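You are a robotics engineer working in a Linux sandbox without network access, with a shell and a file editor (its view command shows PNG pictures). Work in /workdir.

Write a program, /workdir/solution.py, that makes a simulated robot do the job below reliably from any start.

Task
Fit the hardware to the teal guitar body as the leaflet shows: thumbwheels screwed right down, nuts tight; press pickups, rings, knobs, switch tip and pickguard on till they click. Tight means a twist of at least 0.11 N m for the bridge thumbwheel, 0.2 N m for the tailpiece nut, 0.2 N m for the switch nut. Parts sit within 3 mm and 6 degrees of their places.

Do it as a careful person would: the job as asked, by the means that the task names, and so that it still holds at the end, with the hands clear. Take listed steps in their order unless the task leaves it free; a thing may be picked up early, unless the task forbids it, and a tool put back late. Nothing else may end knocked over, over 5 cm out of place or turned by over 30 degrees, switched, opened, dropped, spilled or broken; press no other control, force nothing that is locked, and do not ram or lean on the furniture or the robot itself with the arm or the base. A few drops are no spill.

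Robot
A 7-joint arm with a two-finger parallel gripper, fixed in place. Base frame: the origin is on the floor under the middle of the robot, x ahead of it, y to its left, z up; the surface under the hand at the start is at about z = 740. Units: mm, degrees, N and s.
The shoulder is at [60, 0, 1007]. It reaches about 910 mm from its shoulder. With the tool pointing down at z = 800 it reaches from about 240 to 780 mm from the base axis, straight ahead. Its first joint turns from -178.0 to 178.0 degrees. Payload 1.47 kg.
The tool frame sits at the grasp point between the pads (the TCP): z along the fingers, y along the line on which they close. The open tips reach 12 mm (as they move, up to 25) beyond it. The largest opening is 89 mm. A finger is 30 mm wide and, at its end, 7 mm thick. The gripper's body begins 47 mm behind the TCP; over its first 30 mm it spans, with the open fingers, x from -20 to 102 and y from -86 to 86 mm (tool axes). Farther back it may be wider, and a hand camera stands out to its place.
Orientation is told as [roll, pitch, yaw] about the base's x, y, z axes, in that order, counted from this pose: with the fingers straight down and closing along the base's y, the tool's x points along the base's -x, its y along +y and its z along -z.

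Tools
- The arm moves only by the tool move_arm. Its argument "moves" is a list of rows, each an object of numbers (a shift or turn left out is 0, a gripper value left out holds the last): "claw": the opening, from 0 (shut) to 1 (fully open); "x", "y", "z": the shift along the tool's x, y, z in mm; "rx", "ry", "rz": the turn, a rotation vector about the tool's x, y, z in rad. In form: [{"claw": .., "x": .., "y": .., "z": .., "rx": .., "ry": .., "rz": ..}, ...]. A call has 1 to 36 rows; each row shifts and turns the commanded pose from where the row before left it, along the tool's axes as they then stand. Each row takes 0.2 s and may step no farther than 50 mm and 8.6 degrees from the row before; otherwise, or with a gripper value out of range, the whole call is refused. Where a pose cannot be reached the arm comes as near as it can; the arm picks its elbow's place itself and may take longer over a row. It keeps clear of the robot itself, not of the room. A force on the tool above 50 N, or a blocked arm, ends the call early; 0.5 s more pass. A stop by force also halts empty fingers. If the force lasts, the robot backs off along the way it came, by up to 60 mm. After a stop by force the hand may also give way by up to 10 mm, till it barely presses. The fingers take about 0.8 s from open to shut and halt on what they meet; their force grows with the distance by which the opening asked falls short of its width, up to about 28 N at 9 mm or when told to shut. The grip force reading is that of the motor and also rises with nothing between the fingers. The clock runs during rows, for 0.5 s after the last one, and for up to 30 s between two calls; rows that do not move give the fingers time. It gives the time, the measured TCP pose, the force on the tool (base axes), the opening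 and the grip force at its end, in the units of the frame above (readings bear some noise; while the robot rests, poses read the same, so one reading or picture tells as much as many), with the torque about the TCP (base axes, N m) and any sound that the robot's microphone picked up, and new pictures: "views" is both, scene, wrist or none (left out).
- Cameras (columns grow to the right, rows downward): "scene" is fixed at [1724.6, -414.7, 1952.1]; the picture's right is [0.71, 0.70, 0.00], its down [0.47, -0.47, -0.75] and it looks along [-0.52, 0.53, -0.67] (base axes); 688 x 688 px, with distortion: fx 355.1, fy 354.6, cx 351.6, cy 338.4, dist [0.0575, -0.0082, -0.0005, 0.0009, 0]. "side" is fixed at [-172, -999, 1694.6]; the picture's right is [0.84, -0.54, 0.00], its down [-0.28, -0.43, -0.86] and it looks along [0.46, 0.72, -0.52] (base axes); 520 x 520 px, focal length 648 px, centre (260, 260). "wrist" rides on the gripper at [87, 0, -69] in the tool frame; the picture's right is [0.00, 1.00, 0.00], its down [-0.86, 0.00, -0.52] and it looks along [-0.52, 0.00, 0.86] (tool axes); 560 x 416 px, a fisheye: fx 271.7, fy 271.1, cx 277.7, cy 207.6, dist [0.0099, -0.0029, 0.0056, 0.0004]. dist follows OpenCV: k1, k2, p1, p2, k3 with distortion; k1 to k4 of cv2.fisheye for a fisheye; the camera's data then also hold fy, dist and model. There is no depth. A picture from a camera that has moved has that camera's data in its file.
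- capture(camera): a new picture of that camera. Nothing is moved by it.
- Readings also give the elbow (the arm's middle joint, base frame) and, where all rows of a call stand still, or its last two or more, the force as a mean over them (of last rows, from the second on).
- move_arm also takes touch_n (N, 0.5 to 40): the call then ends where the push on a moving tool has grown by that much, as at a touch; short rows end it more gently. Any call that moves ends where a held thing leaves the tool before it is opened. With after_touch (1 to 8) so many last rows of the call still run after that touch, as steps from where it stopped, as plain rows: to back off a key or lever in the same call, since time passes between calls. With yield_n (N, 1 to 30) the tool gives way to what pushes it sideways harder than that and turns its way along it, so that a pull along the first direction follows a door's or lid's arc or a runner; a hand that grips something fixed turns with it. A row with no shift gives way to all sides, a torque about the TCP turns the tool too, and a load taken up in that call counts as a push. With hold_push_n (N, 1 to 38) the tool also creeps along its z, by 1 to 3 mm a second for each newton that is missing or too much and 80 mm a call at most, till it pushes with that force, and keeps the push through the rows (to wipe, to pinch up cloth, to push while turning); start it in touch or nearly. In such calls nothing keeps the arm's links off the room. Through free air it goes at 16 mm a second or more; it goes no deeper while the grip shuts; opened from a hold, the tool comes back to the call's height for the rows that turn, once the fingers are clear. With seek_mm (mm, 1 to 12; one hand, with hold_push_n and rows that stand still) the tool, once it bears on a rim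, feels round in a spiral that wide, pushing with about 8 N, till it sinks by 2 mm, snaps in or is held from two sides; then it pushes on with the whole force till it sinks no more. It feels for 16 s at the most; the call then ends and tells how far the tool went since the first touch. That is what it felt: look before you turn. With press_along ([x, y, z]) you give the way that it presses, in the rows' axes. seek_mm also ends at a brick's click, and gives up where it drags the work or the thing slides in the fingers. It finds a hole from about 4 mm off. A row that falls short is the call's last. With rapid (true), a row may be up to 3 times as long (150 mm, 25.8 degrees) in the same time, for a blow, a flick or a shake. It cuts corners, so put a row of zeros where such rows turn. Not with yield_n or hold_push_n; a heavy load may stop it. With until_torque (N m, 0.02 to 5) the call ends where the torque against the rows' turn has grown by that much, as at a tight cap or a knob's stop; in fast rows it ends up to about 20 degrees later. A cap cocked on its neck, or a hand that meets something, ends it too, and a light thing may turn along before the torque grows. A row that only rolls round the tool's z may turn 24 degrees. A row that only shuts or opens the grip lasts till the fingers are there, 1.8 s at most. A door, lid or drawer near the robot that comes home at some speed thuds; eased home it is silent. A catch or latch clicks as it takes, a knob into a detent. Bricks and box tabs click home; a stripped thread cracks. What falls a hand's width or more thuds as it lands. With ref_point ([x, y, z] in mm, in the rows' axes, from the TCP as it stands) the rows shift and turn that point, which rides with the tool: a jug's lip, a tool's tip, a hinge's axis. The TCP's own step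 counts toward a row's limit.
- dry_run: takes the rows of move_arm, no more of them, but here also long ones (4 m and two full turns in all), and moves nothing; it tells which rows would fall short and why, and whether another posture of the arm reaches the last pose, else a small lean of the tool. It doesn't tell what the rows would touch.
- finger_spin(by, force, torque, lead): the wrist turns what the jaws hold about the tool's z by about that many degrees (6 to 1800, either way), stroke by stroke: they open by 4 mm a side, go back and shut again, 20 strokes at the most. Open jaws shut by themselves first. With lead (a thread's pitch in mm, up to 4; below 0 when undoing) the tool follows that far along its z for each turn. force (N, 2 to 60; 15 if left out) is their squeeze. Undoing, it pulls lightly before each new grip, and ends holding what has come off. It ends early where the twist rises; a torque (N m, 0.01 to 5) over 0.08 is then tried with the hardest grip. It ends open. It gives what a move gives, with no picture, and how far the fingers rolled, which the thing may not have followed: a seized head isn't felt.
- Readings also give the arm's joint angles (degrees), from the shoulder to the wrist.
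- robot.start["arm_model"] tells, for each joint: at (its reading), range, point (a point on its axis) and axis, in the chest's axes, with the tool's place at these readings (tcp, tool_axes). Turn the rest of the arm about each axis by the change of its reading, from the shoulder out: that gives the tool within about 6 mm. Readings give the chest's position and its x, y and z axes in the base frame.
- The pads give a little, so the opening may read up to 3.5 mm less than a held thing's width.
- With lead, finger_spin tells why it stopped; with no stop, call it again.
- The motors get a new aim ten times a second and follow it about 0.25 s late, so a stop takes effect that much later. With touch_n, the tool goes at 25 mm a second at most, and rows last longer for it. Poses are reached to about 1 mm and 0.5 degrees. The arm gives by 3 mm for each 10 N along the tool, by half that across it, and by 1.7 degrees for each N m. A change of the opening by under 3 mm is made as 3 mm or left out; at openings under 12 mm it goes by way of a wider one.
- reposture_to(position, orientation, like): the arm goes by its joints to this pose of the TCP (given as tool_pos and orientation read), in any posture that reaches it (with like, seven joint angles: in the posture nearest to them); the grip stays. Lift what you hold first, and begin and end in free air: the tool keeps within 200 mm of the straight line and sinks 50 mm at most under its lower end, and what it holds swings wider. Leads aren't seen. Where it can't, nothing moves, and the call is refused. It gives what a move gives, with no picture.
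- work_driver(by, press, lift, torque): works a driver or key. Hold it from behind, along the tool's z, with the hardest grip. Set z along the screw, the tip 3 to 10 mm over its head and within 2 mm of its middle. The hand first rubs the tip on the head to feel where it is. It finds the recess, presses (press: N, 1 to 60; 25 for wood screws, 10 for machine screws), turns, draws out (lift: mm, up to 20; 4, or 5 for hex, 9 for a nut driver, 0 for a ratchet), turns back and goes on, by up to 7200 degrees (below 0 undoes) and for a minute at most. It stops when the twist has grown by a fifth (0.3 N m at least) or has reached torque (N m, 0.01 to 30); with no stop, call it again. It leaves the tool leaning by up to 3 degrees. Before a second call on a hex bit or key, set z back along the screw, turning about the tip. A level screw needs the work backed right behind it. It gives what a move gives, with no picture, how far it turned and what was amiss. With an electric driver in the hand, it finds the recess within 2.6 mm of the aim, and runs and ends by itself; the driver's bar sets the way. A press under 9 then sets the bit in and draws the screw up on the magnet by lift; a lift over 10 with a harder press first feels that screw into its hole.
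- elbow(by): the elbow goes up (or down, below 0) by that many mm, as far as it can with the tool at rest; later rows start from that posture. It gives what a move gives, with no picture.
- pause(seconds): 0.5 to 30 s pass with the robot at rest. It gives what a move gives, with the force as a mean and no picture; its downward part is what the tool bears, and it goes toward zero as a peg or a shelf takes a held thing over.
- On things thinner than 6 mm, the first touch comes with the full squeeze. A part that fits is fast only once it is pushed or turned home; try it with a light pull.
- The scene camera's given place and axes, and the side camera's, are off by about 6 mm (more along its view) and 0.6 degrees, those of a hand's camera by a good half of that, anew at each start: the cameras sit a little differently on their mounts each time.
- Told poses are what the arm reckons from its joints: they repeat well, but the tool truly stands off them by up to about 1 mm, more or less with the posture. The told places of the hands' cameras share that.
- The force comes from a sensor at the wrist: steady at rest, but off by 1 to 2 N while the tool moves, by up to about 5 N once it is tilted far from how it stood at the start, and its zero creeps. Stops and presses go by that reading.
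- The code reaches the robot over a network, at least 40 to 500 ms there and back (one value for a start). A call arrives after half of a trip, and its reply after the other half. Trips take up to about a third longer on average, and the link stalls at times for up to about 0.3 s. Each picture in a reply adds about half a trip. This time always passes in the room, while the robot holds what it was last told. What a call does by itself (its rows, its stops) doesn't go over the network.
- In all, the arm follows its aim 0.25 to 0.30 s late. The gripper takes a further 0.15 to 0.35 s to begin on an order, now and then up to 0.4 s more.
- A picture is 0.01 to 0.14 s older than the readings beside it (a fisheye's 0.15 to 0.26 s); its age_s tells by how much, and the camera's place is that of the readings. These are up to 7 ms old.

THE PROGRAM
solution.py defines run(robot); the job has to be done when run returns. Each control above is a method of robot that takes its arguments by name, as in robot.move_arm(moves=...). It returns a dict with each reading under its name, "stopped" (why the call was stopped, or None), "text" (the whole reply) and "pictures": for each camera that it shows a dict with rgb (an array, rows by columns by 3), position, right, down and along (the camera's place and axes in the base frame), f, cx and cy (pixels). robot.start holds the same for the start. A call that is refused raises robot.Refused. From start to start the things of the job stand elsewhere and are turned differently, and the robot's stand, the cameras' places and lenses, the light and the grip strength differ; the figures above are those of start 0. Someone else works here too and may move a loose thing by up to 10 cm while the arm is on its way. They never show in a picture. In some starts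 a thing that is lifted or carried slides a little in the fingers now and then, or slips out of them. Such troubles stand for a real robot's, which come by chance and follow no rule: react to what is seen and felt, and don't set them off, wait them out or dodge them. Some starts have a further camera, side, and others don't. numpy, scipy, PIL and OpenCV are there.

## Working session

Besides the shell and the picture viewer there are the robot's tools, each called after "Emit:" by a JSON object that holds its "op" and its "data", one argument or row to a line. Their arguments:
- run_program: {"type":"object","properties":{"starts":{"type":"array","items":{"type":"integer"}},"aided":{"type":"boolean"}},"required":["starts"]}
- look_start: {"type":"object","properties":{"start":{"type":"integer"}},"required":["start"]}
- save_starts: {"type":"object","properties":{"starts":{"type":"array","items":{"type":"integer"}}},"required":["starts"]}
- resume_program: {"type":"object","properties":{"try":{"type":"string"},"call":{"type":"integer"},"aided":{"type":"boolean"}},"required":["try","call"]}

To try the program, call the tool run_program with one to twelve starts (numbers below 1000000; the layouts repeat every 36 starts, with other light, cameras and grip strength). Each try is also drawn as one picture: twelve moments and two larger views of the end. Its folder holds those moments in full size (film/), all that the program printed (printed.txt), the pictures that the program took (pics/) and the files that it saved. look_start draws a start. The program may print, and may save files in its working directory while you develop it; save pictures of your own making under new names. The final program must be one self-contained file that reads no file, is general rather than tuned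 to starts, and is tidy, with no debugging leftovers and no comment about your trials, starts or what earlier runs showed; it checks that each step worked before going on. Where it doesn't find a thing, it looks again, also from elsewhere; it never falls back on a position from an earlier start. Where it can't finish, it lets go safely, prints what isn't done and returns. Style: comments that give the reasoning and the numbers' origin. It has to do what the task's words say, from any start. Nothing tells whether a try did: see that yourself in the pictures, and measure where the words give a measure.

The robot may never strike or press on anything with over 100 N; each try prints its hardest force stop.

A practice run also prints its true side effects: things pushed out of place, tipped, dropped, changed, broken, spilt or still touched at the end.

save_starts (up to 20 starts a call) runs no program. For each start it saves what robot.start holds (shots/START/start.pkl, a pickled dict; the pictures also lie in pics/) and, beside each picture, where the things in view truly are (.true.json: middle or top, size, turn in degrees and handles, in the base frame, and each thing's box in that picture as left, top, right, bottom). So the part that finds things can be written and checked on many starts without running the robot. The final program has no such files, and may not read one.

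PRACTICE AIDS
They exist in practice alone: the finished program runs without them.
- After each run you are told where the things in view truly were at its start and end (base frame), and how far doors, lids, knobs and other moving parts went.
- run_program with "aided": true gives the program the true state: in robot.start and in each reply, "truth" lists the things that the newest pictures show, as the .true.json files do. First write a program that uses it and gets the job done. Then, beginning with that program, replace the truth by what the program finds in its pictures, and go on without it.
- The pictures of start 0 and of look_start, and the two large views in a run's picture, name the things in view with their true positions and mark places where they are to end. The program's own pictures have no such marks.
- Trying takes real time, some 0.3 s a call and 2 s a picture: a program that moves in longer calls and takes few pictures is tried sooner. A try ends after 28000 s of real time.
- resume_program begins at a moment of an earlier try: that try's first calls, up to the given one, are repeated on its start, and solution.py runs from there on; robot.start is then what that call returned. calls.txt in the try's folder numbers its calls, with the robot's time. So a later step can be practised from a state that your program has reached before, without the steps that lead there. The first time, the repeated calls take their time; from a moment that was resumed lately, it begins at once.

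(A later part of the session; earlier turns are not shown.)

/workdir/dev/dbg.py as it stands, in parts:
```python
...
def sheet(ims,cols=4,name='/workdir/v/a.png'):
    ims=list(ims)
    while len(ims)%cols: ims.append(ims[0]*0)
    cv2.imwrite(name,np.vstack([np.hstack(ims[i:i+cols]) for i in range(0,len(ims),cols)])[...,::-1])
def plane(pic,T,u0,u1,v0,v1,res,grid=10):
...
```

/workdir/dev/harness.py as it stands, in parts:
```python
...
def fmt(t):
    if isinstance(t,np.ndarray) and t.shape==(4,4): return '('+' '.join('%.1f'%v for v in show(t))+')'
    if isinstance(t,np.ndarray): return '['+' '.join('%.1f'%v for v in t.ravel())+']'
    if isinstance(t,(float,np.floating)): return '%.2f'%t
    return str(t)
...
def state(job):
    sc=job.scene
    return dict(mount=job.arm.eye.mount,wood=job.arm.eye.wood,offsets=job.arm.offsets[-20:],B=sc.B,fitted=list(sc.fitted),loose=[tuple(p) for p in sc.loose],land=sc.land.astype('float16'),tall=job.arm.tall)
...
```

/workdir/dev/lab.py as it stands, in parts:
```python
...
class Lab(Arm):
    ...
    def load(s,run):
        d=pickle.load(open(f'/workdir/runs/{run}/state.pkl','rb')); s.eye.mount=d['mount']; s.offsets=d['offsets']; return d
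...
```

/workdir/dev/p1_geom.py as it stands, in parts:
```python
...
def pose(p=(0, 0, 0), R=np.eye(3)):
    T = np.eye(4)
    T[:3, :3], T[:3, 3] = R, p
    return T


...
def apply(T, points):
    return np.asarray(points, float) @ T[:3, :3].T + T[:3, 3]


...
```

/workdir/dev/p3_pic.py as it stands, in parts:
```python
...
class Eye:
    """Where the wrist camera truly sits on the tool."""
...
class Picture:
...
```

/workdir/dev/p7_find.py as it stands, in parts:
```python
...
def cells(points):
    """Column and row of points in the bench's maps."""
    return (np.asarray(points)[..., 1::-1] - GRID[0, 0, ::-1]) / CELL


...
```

Emit:
{"op": "resume_program", "data": {
  "try": "016_start401",
  "call": 52,
  "aided": true
}}

```text
start 401: the program ran to its end; ended at 97 s after 14 calls; force stops 0; side effects: guitar blank is still touched; picture: runs/018_start401/film.png
truly, at the start (base frame, mm): guitar body middle [659.0, -27.0, 777.0], turned -90.0 degrees; guitar bridge middle [652.0, 196.0, 747.0], turned 85.0 degrees; tailpiece middle [720.0, 280.0, 756.0], turned 0.0 degrees; control plate middle [768.0, 315.0, 757.0], turned -90.0 degrees; bridge thumbwheel middle [535.0, 377.0, 752.0], turned -90.0 degrees; bridge thumbwheel middle [535.0, 315.0, 752.0], turned -90.0 degrees; tailpiece nut middle [641.0, 377.0, 754.0], turned -90.0 degrees; tailpiece nut middle [671.0, 309.0, 754.0], turned -70.0 degrees; neck pickup middle [564.0, -408.0, 761.0], turned 8.0 degrees; middle pickup middle [492.0, -280.0, 754.0], turned 180.0 degrees; bridge pickup middle [472.0, -345.0, 753.0], turned -82.0 degrees; pickup ring middle [654.0, -304.0, 752.0], turned 24.0 degrees; pickup ring middle [662.0, -420.0, 752.0], turned -90.0 degrees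; switch nut middle [509.0, 208.0, 749.0], turned 152.0 degrees; switch tip middle [713.0, 401.0, 754.0], turned 60.0 degrees; dome knob middle [576.0, 379.0, 757.0], turned -11.0 degrees
truly, at the end (base frame, mm): guitar body middle [659.0, -27.0, 777.0], turned -90.0 degrees; guitar bridge middle [652.0, 196.0, 747.0], turned 85.0 degrees; tailpiece middle [720.0, 280.0, 756.0], turned 0.0 degrees; control plate middle [768.0, 315.0, 757.0], turned -90.0 degrees; bridge thumbwheel middle [535.0, 377.0, 752.0], turned -90.0 degrees; bridge thumbwheel middle [535.0, 315.0, 752.0], turned -90.0 degrees; tailpiece nut middle [641.0, 377.0, 754.0], turned -90.0 degrees; tailpiece nut middle [671.0, 309.0, 754.0], turned -70.0 degrees; neck pickup middle [564.0, -408.0, 761.0], turned 8.0 degrees; middle pickup middle [492.0, -280.0, 754.0], turned 180.0 degrees; bridge pickup middle [472.0, -345.0, 753.0], turned -82.0 degrees; pickup ring middle [654.0, -304.0, 752.0], turned 24.0 degrees; pickup ring middle [662.0, -420.0, 752.0], turned -90.0 degrees; switch nut middle [509.0, 208.0, 749.0], turned 152.0 degrees; switch tip middle [713.0, 401.0, 754.0], turned 60.0 degrees; dome knob middle [576.0, 379.0, 757.0], turned -11.0 degrees
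```

```bash
cd /workdir; cut -c1-200 runs/017_start405/log.txt; cut -c1-200 runs/018_start401/log.txt;  cut -c1-200 runs/018_start401/all.txt | tail -6
```

```text
#1 t356 push [0.4 0.1 -0.1] [-0.5 0.2 0.2]
#2 t358 push [0.5 0.2 -0.2] [-2.6 0.7 3.6]
#3 t359 push [0.5 0.1 -0.2] [-2.0 1.2 6.2]
#4 t360 push [0.7 0.2 -0.2] [-4.1 1.0 9.5]
#5 t361 push [0.6 0.1 -0.3] [-3.6 1.6 12.1]
#6 t362 push [0.7 0.1 -0.3] [-5.2 2.0 15.2]
#7 t364 push [0.6 0.1 -0.4] [-5.3 1.9 17.9]
#8 t365 push [0.5 0.2 -0.4] [-5.4 1.8 20.5]
#9 t366 move_arm p=[613.9 -163.4 809.1] F=[-8.6 2.4 26.0] w=49.9 heard: snap
#9 t366 push [0.1 0.4 -1.4] [-7.1 2.4 23.0]
#10 t368 clicked True (614.2 -163.8 809.2 -179.9 0.2 -179.7)
#11 t368 [('guitar body', [609.0, -77.0, 777.0], -90.0, 0), ('guitar bridge', [613.0, -2.0, 794.0], 90.0, 0), ('tailpiece', [670.0, 230.0, 756.0], 0.0, 0), ('control plate', [718.0, 265.0, 757.0], -90
#8 t84 close bridge (651.9 203.2 747.1 90.0 0.0 -0.3) 0.64 0.87
#8 t84 plan bridge 5.55 [3.7] 4 (633.2 197.1 777.9 180.0 -35.0 -0.3) (399.7 30.8 802.7 180.0 55.0 90.0)
Traceback (most recent call last):
  File "solution.py", line 11, in run
    part=job.locate('bridge'); job.regrasp(part)
                               ~~~~~~~~~~~^^^^^^
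  File "/workdir/dev/p9_job.py", line 169, in regrasp
    self.pick(part, plan[0])
    ~~~~~~~~~^^^^^^^^^^^^^^^
  File "/workdir/dev/p9_job.py", line 83, in pick
    arm.travel(T @ pose(-25 * Z))
    ~~~~~~~~~~^^^^^^^^^^^^^^^^^^^
  File "/workdir/dev/p5_arm.py", line 218, in travel
    raise Trouble("the hand met something on its way down")
p5_arm.Trouble: the hand met something on its way down
#14 t96 [('guitar body', [659.0, -27.0, 777.0], -90.0, 0), ('guitar bridge', [652.0, 196.0, 747.0], 85.0, 90), ('tailpiece', [720.0, 280.0, 756.0], 0.0, 0), ('control plate', [768.0, 315.0, 757.0], -9
#7 t84 move_arm n=8  p=[651.2 199.7 841.7] o=[-0.2 0.4 78.7] F=[-0.1 -0.3 0.1] w=88.8 
#9 t88 move_arm n=1  p=[650.8 199.2 868.1] o=[-0.2 0.4 78.8] F=[-0.1 0.0 0.1] w=88.8 
#10 t91 reposture_to n=0  p=[618.6 197.5 874.1] o=[0.1 34.9 179.9] F=[0.3 -0.8 1.7] w=88.8 
#11 t92 move_arm n=1  p=[618.5 197.5 848.2] o=[0.0 34.9 179.7] F=[0.0 -1.2 1.4] w=88.8 
#12 t95 move_arm n=12 touch_n=4 p=[618.2 198.0 802.1] o=[0.2 34.9 179.8] F=[-0.1 -0.4 2.4] w=88.8 stopped in row 11: the force on the tool changed by as much 
#13 t96 move_arm n=3 touch_n=4 p=[618.1 197.5 802.1] o=[0.2 34.8 179.8] F=[-0.1 -0.8 2.3] w=88.8 stopped in row 2: the force on the tool changed by as much a
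```

View /workdir/runs/018_start401/film.png

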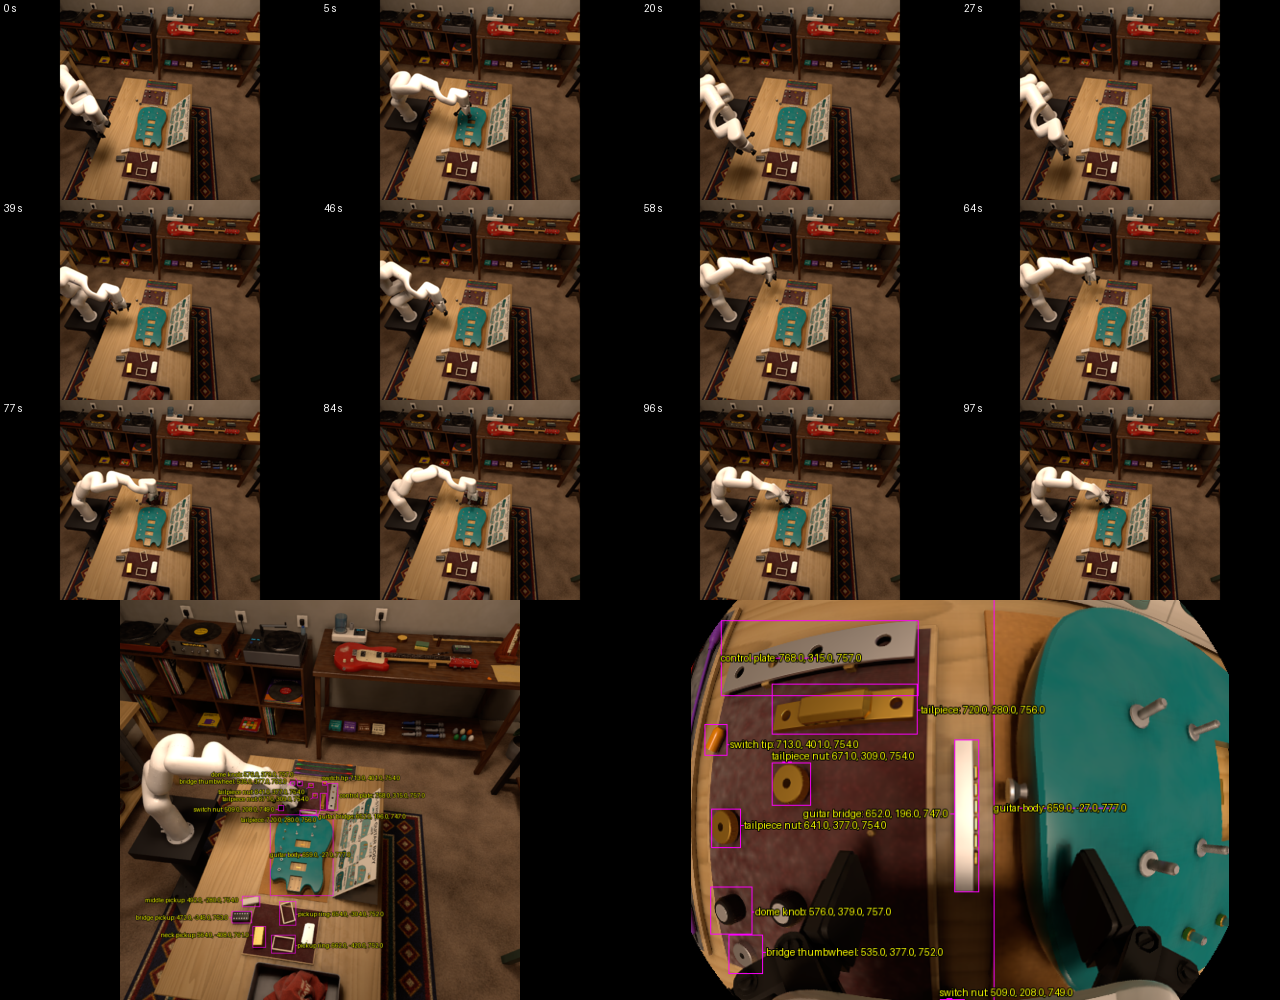

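```bash
cd /workdir; grep -h finger_spin runs/016_*/log.txt | cut -c1-330; grep -h -A1 'spin' runs/013_start0/log.txt runs/013_start108/log.txt | cut -c1-330 | head -20; python - <<'E'
import sys; sys.path.insert(0,'dev')
from harness import *
d=pickle.load(open('runs/016_start399/state0154.pkl','rb'))
land=d['land'].astype(float)
c=cells(np.array([519.5,247.6])); i,j=int(c[1]),int(c[0])
print((land[i-14:i+15:2,j-16:j+17:2]-740).astype(int))
for p in d['loose']: print(p[0],fmt(p[1]))
E
ls runs/016_start399/pics | tail -12
```

```text
#106 t245 finger_spin p=[518.0 25.4 811.4] F=[-0.2 -0.3 0.2] w=38.5 fingers rolled: 1150.0 | strokes: 7
#107 t308 finger_spin p=[518.3 25.3 810.0] F=[-0.4 -0.4 0.6] w=38.5 fingers rolled: 900.0 | strokes: 6
#108 t333 finger_spin p=[518.4 25.3 809.0] F=[-0.4 -0.5 0.5] w=38.5 fingers rolled: 107.0 | strokes: 3 | stopped: the twist at the wrist rose to the torque asked for
#101 t228 finger_spin p=[574.2 48.7 826.3] F=[0.5 -0.1 0.2] w=37.6 fingers rolled: 1180.0 | strokes: 7
#102 t291 finger_spin p=[573.2 48.3 825.4] F=[0.2 -0.1 0.1] w=37.6 fingers rolled: 900.0 | strokes: 6
#103 t325 finger_spin p=[572.6 48.4 826.0] F=[0.0 0.0 0.4] w=37.6 fingers rolled: 172.0 | strokes: 4 | stopped: the twist at the wrist rose to the torque asked for
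#39 finger_spin t=141 p=[576.47 114.03 813.28] F=[-0.2   0.22  0.22] M=[-0.03  0.    0.  ] w=32.7 g=0.1 fingers rolled: 1160.0 | strokes: 7
#39 spin t=141 p=[576.47 114.03 813.28] F=[-0.2   0.22  0.22] M=[-0.03  0.    0.  ] w=32.7 g=0.1 fingers rolled: 1160.0 | strokes: 7
#40 finger_spin t=176 p=[576.57 113.13 812.78] F=[0.07 0.12 0.17] M=[-0.02 -0.01 -0.01] w=33.5 g=0.0 fingers rolled: 256.0 | strokes: 4 | stopped: the twist at the wrist rose to the torque asked for
#40 spin t=176 p=[576.57 113.13 812.78] F=[0.07 0.12 0.17] M=[-0.02 -0.01 -0.01] w=33.5 g=0.0 fingers rolled: 256.0 | strokes: 4 | stopped: the twist at the wrist rose to the torque asked for
    truth [([576.0, 113.0, 791.0], 176.0, 0)]
[[0 0 0 0 0 0 0 0 0 0 0 0 0 0 0 0 0]
 [0 0 0 0 0 0 0 0 0 0 0 0 0 0 0 0 0]
 [0 0 0 0 0 0 0 0 0 0 0 0 0 0 0 0 0]
 [0 0 0 0 0 0 0 0 0 0 0 0 0 0 0 0 0]
 [0 0 0 0 0 0 0 0 0 0 0 0 0 0 0 0 0]
 [8 8 0 0 0 0 0 0 0 0 0 0 0 0 0 0 0]
 [8 8 8 8 8 0 0 0 0 0 0 0 0 0 0 8 8]
 [8 8 8 8 8 0 0 0 0 0 0 0 0 0 8 8 8]
 [8 8 8 8 8 0 0 0 0 0 0 0 0 0 8 8 8]
 [8 8 8 8 8 0 0 0 0 0 0 0 0 0 8 8 8]
 [8 8 8 8 8 0 0 0 0 0 0 0 0 0 8 8 8]
 [8 8 8 8 8 0 0 0 0 0 0 0 0 0 8 8 8]
 [8 8 8 8 8 0 0 0 0 0 0 0 0 0 8 8 8]
 [8 8 8 8 8 0 0 0 0 0 0 0 0 0 8 8 8]
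 [8 8 8 8 8 0 0 0 0 0 0 0 0 0 8 8 8]]
ring (665.9 -236.7 746.8 -0.2 0.2 142.1)
ring (663.1 -369.3 747.0 -0.8 -0.6 0.2)
neck pickup (431.1 -399.5 739.7 0.5 -0.1 135.4)
tailpiece (719.7 330.2 747.3 0.8 -0.4 -90.0)
bridge pickup (562.9 -314.2 747.8 -0.6 -0.4 0.0)
bridge (683.3 405.4 747.3 -4.0 0.0 90.2)
middle pickup (488.6 -285.4 749.3 90.7 0.3 -56.9)
thumbwheel (534.1 427.6 746.5 1.3 -0.0 52.8)
thumbwheel (528.0 341.4 747.5 -3.8 -1.8 0.4)
tailpiece nut (659.7 278.8 747.3 1.3 -1.0 52.5)
tailpiece nut (641.1 428.2 746.3 4.0 0.5 -49.0)
switch nut (519.6 247.0 740.5 1.3 2.0 1.4)
knob (473.3 318.1 740.3 0.0 -1.9 1.3)
knob (575.0 450.9 746.9 1.7 -1.8 -0.2)
knob (582.8 320.4 748.6 -0.4 1.2 -99.7)
switch tip (653.5 322.1 754.9 91.2 -7.0 -89.5)
178_wrist.json
178_wrist.png
181_wrist.json
181_wrist.png
185_wrist.json
185_wrist.png
187_wrist.json
187_wrist.png
189_wrist.json
189_wrist.png
195_wrist.json
195_wrist.png
```

```bash
cd /workdir; python - <<'E'
import sys; sys.path.insert(0,'dev')
from harness import *
d=pickle.load(open('runs/016_start399/state0154.pkl','rb'))
land=d['land'].astype(float)
im=np.clip((land-740)*12,0,255).astype('uint8'); im=cv2.cvtColor(im,cv2.COLOR_GRAY2BGR)
for p in d['loose']:
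    c=cells(apply(p[1],SHAPES[p[0]].middle)); cv2.circle(im,(int(c[0]),int(c[1])),3,(0,0,255),-1)
im=cv2.resize(im[::-1,::-1],None,fx=1.75,fy=1.75)
a=cv2.imread('runs/016_start399/pics/187_wrist.png'); b=cv2.imread('runs/016_start399/pics/195_wrist.png')
cv2.imwrite('v/a.png',np.vstack([im[:,:1120],np.hstack([a,b])]))
E
```

```text
(no output)
```

View /workdir/v/a.png

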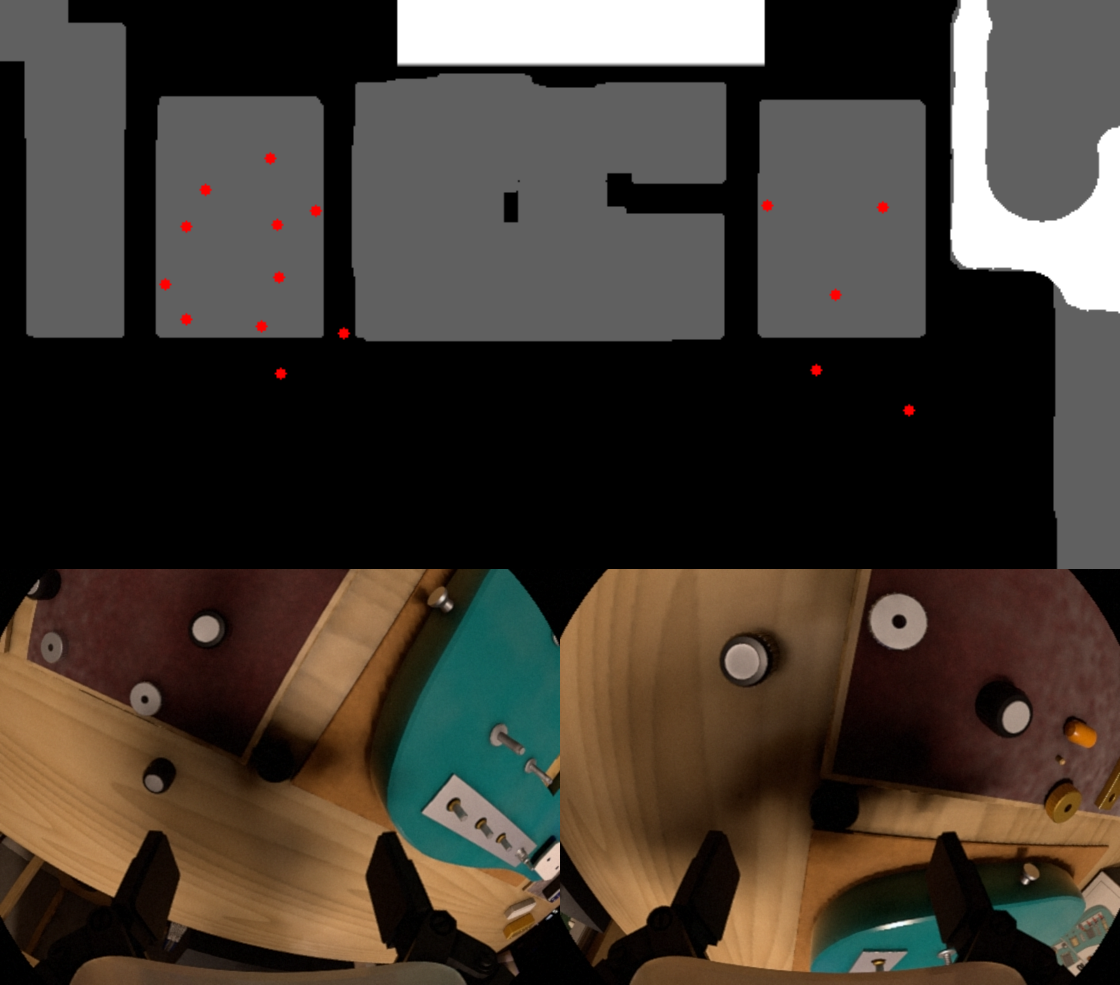

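```bash
cd /workdir; cat >> dev/harness.py <<'E'
def runpic(run,n,state,width=88.8):
    import json
    d=json.load(open(f'/workdir/runs/{run}/pics/{n:03d}_wrist.json')); d['rgb']=cv2.imread(f'/workdir/runs/{run}/pics/{n:03d}_wrist.png')[...,::-1]
    eye=Eye(); eye.mount,eye.wood=state['mount'],state['wood']; return Picture(d,width,eye)
E
cat runs/016_start399/pics/195_wrist.json | cut -c1-600; python - <<'E'
import sys; sys.path.insert(0,'dev')
from harness import *
import dbg
d=pickle.load(open('runs/016_start399/state0154.pkl','rb')); land=d['land'].astype(float)
ims=[]
for n in (185,187,195):
    p=runpic('016_start399',n,d)
    im=dbg.plane(p,pose((520,260,748)),-50,70,-60,60,0.3,grid=10)
    m=(land>741).astype('uint8'); cs,_=cv2.findContours(m,cv2.RETR_LIST,cv2.CHAIN_APPROX_NONE)
    for c in cs:
        xy=GRID[c[:,0,1],c[:,0,0]]-(520,260); q=np.c_[(xy[:,0]+50)/.3,(60-xy[:,1])/.3]
        cv2.polylines(im,[q.astype('int32')],True,(0,255,0),1)
    ims.append(im)
dbg.sheet(ims,3)
E
```

```text
{"position": [503.7, 332.8, 860.0], "right": [0.9854, 0.1701, 0.0026], "down": [0.1439, -0.8417, 0.5206], "along": [0.0907, -0.5126, -0.8538], "f": 271.7, "cx": 277.7, "cy": 207.6, "fy": 271.1, "dist": [0.0099, -0.0029, 0.0056, 0.0004], "model": "fisheye", "age_s": 0.215}
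```

View /workdir/v/a.png

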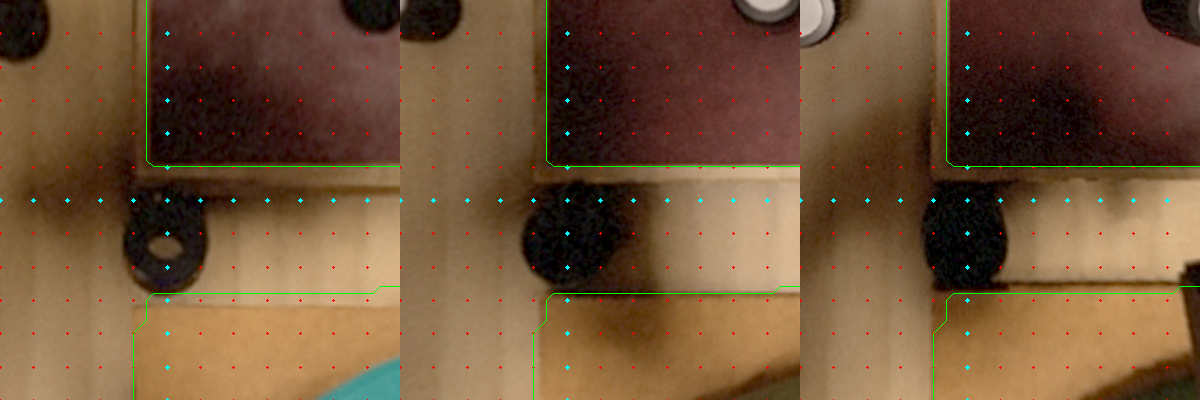

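```bash
cd /workdir; ls shots | tr '\n' ' '; python - <<'E'
import json,glob,collections
out=collections.defaultdict(list)
for s in range(36):
    seen={}
    for f in glob.glob(f'shots/{s}/**/*.true.json',recursive=True):
        d=json.load(open(f)); d=d if isinstance(d,list) else d.get('things',d)
        for t in d: seen[(t['name'],tuple(t['centre']))]=t
    for t in seen.values():
        if t.get('tilt',0)>4: out[t['name']].append((s,int(t['tilt'])))
for k,v in out.items(): print(k,v)
E
grep -A22 '#126' runs/016_start399/log.txt | cut -c1-100 | tail -20; ls runs/016_start399/pics | awk -F_ '{print $1}' | uniq | tr '\n' ' '
```

```text
0 1 10 11 12 13 14 15 16 17 18 19 2 20 21 22 23 24 25 26 27 28 29 3 30 31 32 33 34 35 4 5 6 7 8 9 middle pickup [(0, 90), (1, 95), (2, 90), (3, 90), (4, 112), (5, 92), (7, 90), (8, 90), (9, 90), (10, 73), (11, 83), (13, 87), (14, 81), (15, 90), (16, 90), (17, 90), (18, 98), (19, 90), (20, 120), (21, 90), (22, 90), (24, 90), (25, 90), (26, 90), (27, 90), (28, 70), (29, 90), (30, 92), (31, 90), (32, 90), (33, 90), (35, 90)]
switch tip [(0, 90), (1, 90), (2, 90), (3, 90), (4, 90), (5, 90), (6, 90), (7, 90), (8, 90), (9, 90), (10, 90), (11, 90), (12, 90), (13, 90), (14, 90), (15, 90), (16, 126), (17, 90), (18, 90), (20, 90), (21, 90), (22, 90), (23, 90), (24, 90), (25, 90), (26, 90), (27, 90), (29, 90), (30, 90), (31, 90), (32, 90), (33, 90), (34, 90), (35, 90)]
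tailpiece [(1, 18)]
bridge thumbwheel [(1, 28), (2, 35), (12, 28), (19, 35), (24, 44)]
neck pickup [(1, 16), (6, 13), (16, 15), (21, 10), (23, 7), (25, 8)]
bridge pickup [(1, 15), (8, 14), (11, 12), (13, 9), (21, 8)]
switch nut [(2, 28), (5, 25), (6, 23), (7, 31), (13, 32), (15, 22), (16, 25), (18, 25), (22, 20), (24, 25), (29, 22), (31, 28), (32, 23), (33, 20), (34, 30), (35, 26)]
guitar bridge [(5, 90), (29, 90)]
tailpiece nut [(7, 90), (11, 34), (12, 14), (13, 14), (18, 46), (20, 48), (22, 13), (22, 6), (24, 7), (26, 13), (29, 15), (30, 41), (32, 6), (33, 14)]
dome knob [(7, 89), (10, 90), (16, 29), (17, 27), (20, 90), (33, 90)]
#137 t229 push [0.3 0.1 -0.2] [-2.4 0.3 9.4]
#138 t230 push [0.4 0.3 -0.4] [-4.4 0.6 13.1]
#139 t231 push [0.3 0.3 -0.4] [-3.3 0.6 15.4]
#140 t232 push [0.3 0.3 -0.5] [-5.0 0.7 18.8]
#141 t234 push [0.3 0.3 -0.5] [-6.6 0.9 21.9]
#142 t235 push [0.3 0.4 -0.6] [-4.8 0.7 23.0]
#143 t236 push [0.3 0.4 -0.6] [-6.7 0.9 26.6]
#144 t237 move_arm p=[585.5 -66.0 820.0] F=[-6.1 0.8 28.4] w=0.0 heard: snap
#144 t237 push [-0.4 0.3 -1.4] [-5.7 0.8 28.1]
#154 t252 follow (0.1 -0.1 -0.0 -0.0 -0.0 -0.1) 0.74
#154 t252 inspect pickguard (-1.0 -0.2 1.6 -1.4 0.4 0.0) 0.70 1.00
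#154 t252 truth []
#154 t252 ===== switch nut
#162 t262 close switch nut (519.6 248.0 740.4 5.1 3.8 -50.0) 0.55 0.93
#162 t262 plan switch nut 0.74 [8.2] 8 (519.5 247.6 766.0 -180.0 -0.0 99.8) (570.2 11.7 818.9 -179.9
#167 t269 still (-0.4 0.2 -0.1 -0.2 -0.1 -0.0) 0.34 1.00
#174 t280 gripped 6.09 0.00 [2.1]
#176 t283 TROUBLE the fingers didn't close on the switch nut's sides
#177 t284 truth []
#177 t284 real 444.31 cpu 63.75
000 001 005 007 009 012 016 018 021 024 027 029 033 035 037 041 043 046 049 052 054 058 060 062 067 069 072 079 094 108 111 113 117 120 122 128 143 176 178 181 185 187 189 195 
```

```bash
cd /workdir; python - <<'E'
import cv2,numpy as np
ims=[cv2.imread(f'runs/016_start399/pics/{n:03d}_wrist.png') for n in (113,128,143,176)]
cv2.imwrite('v/a.png',np.vstack([np.hstack(ims[:2]),np.hstack(ims[2:])]))
E
```

```text
(no output)
```

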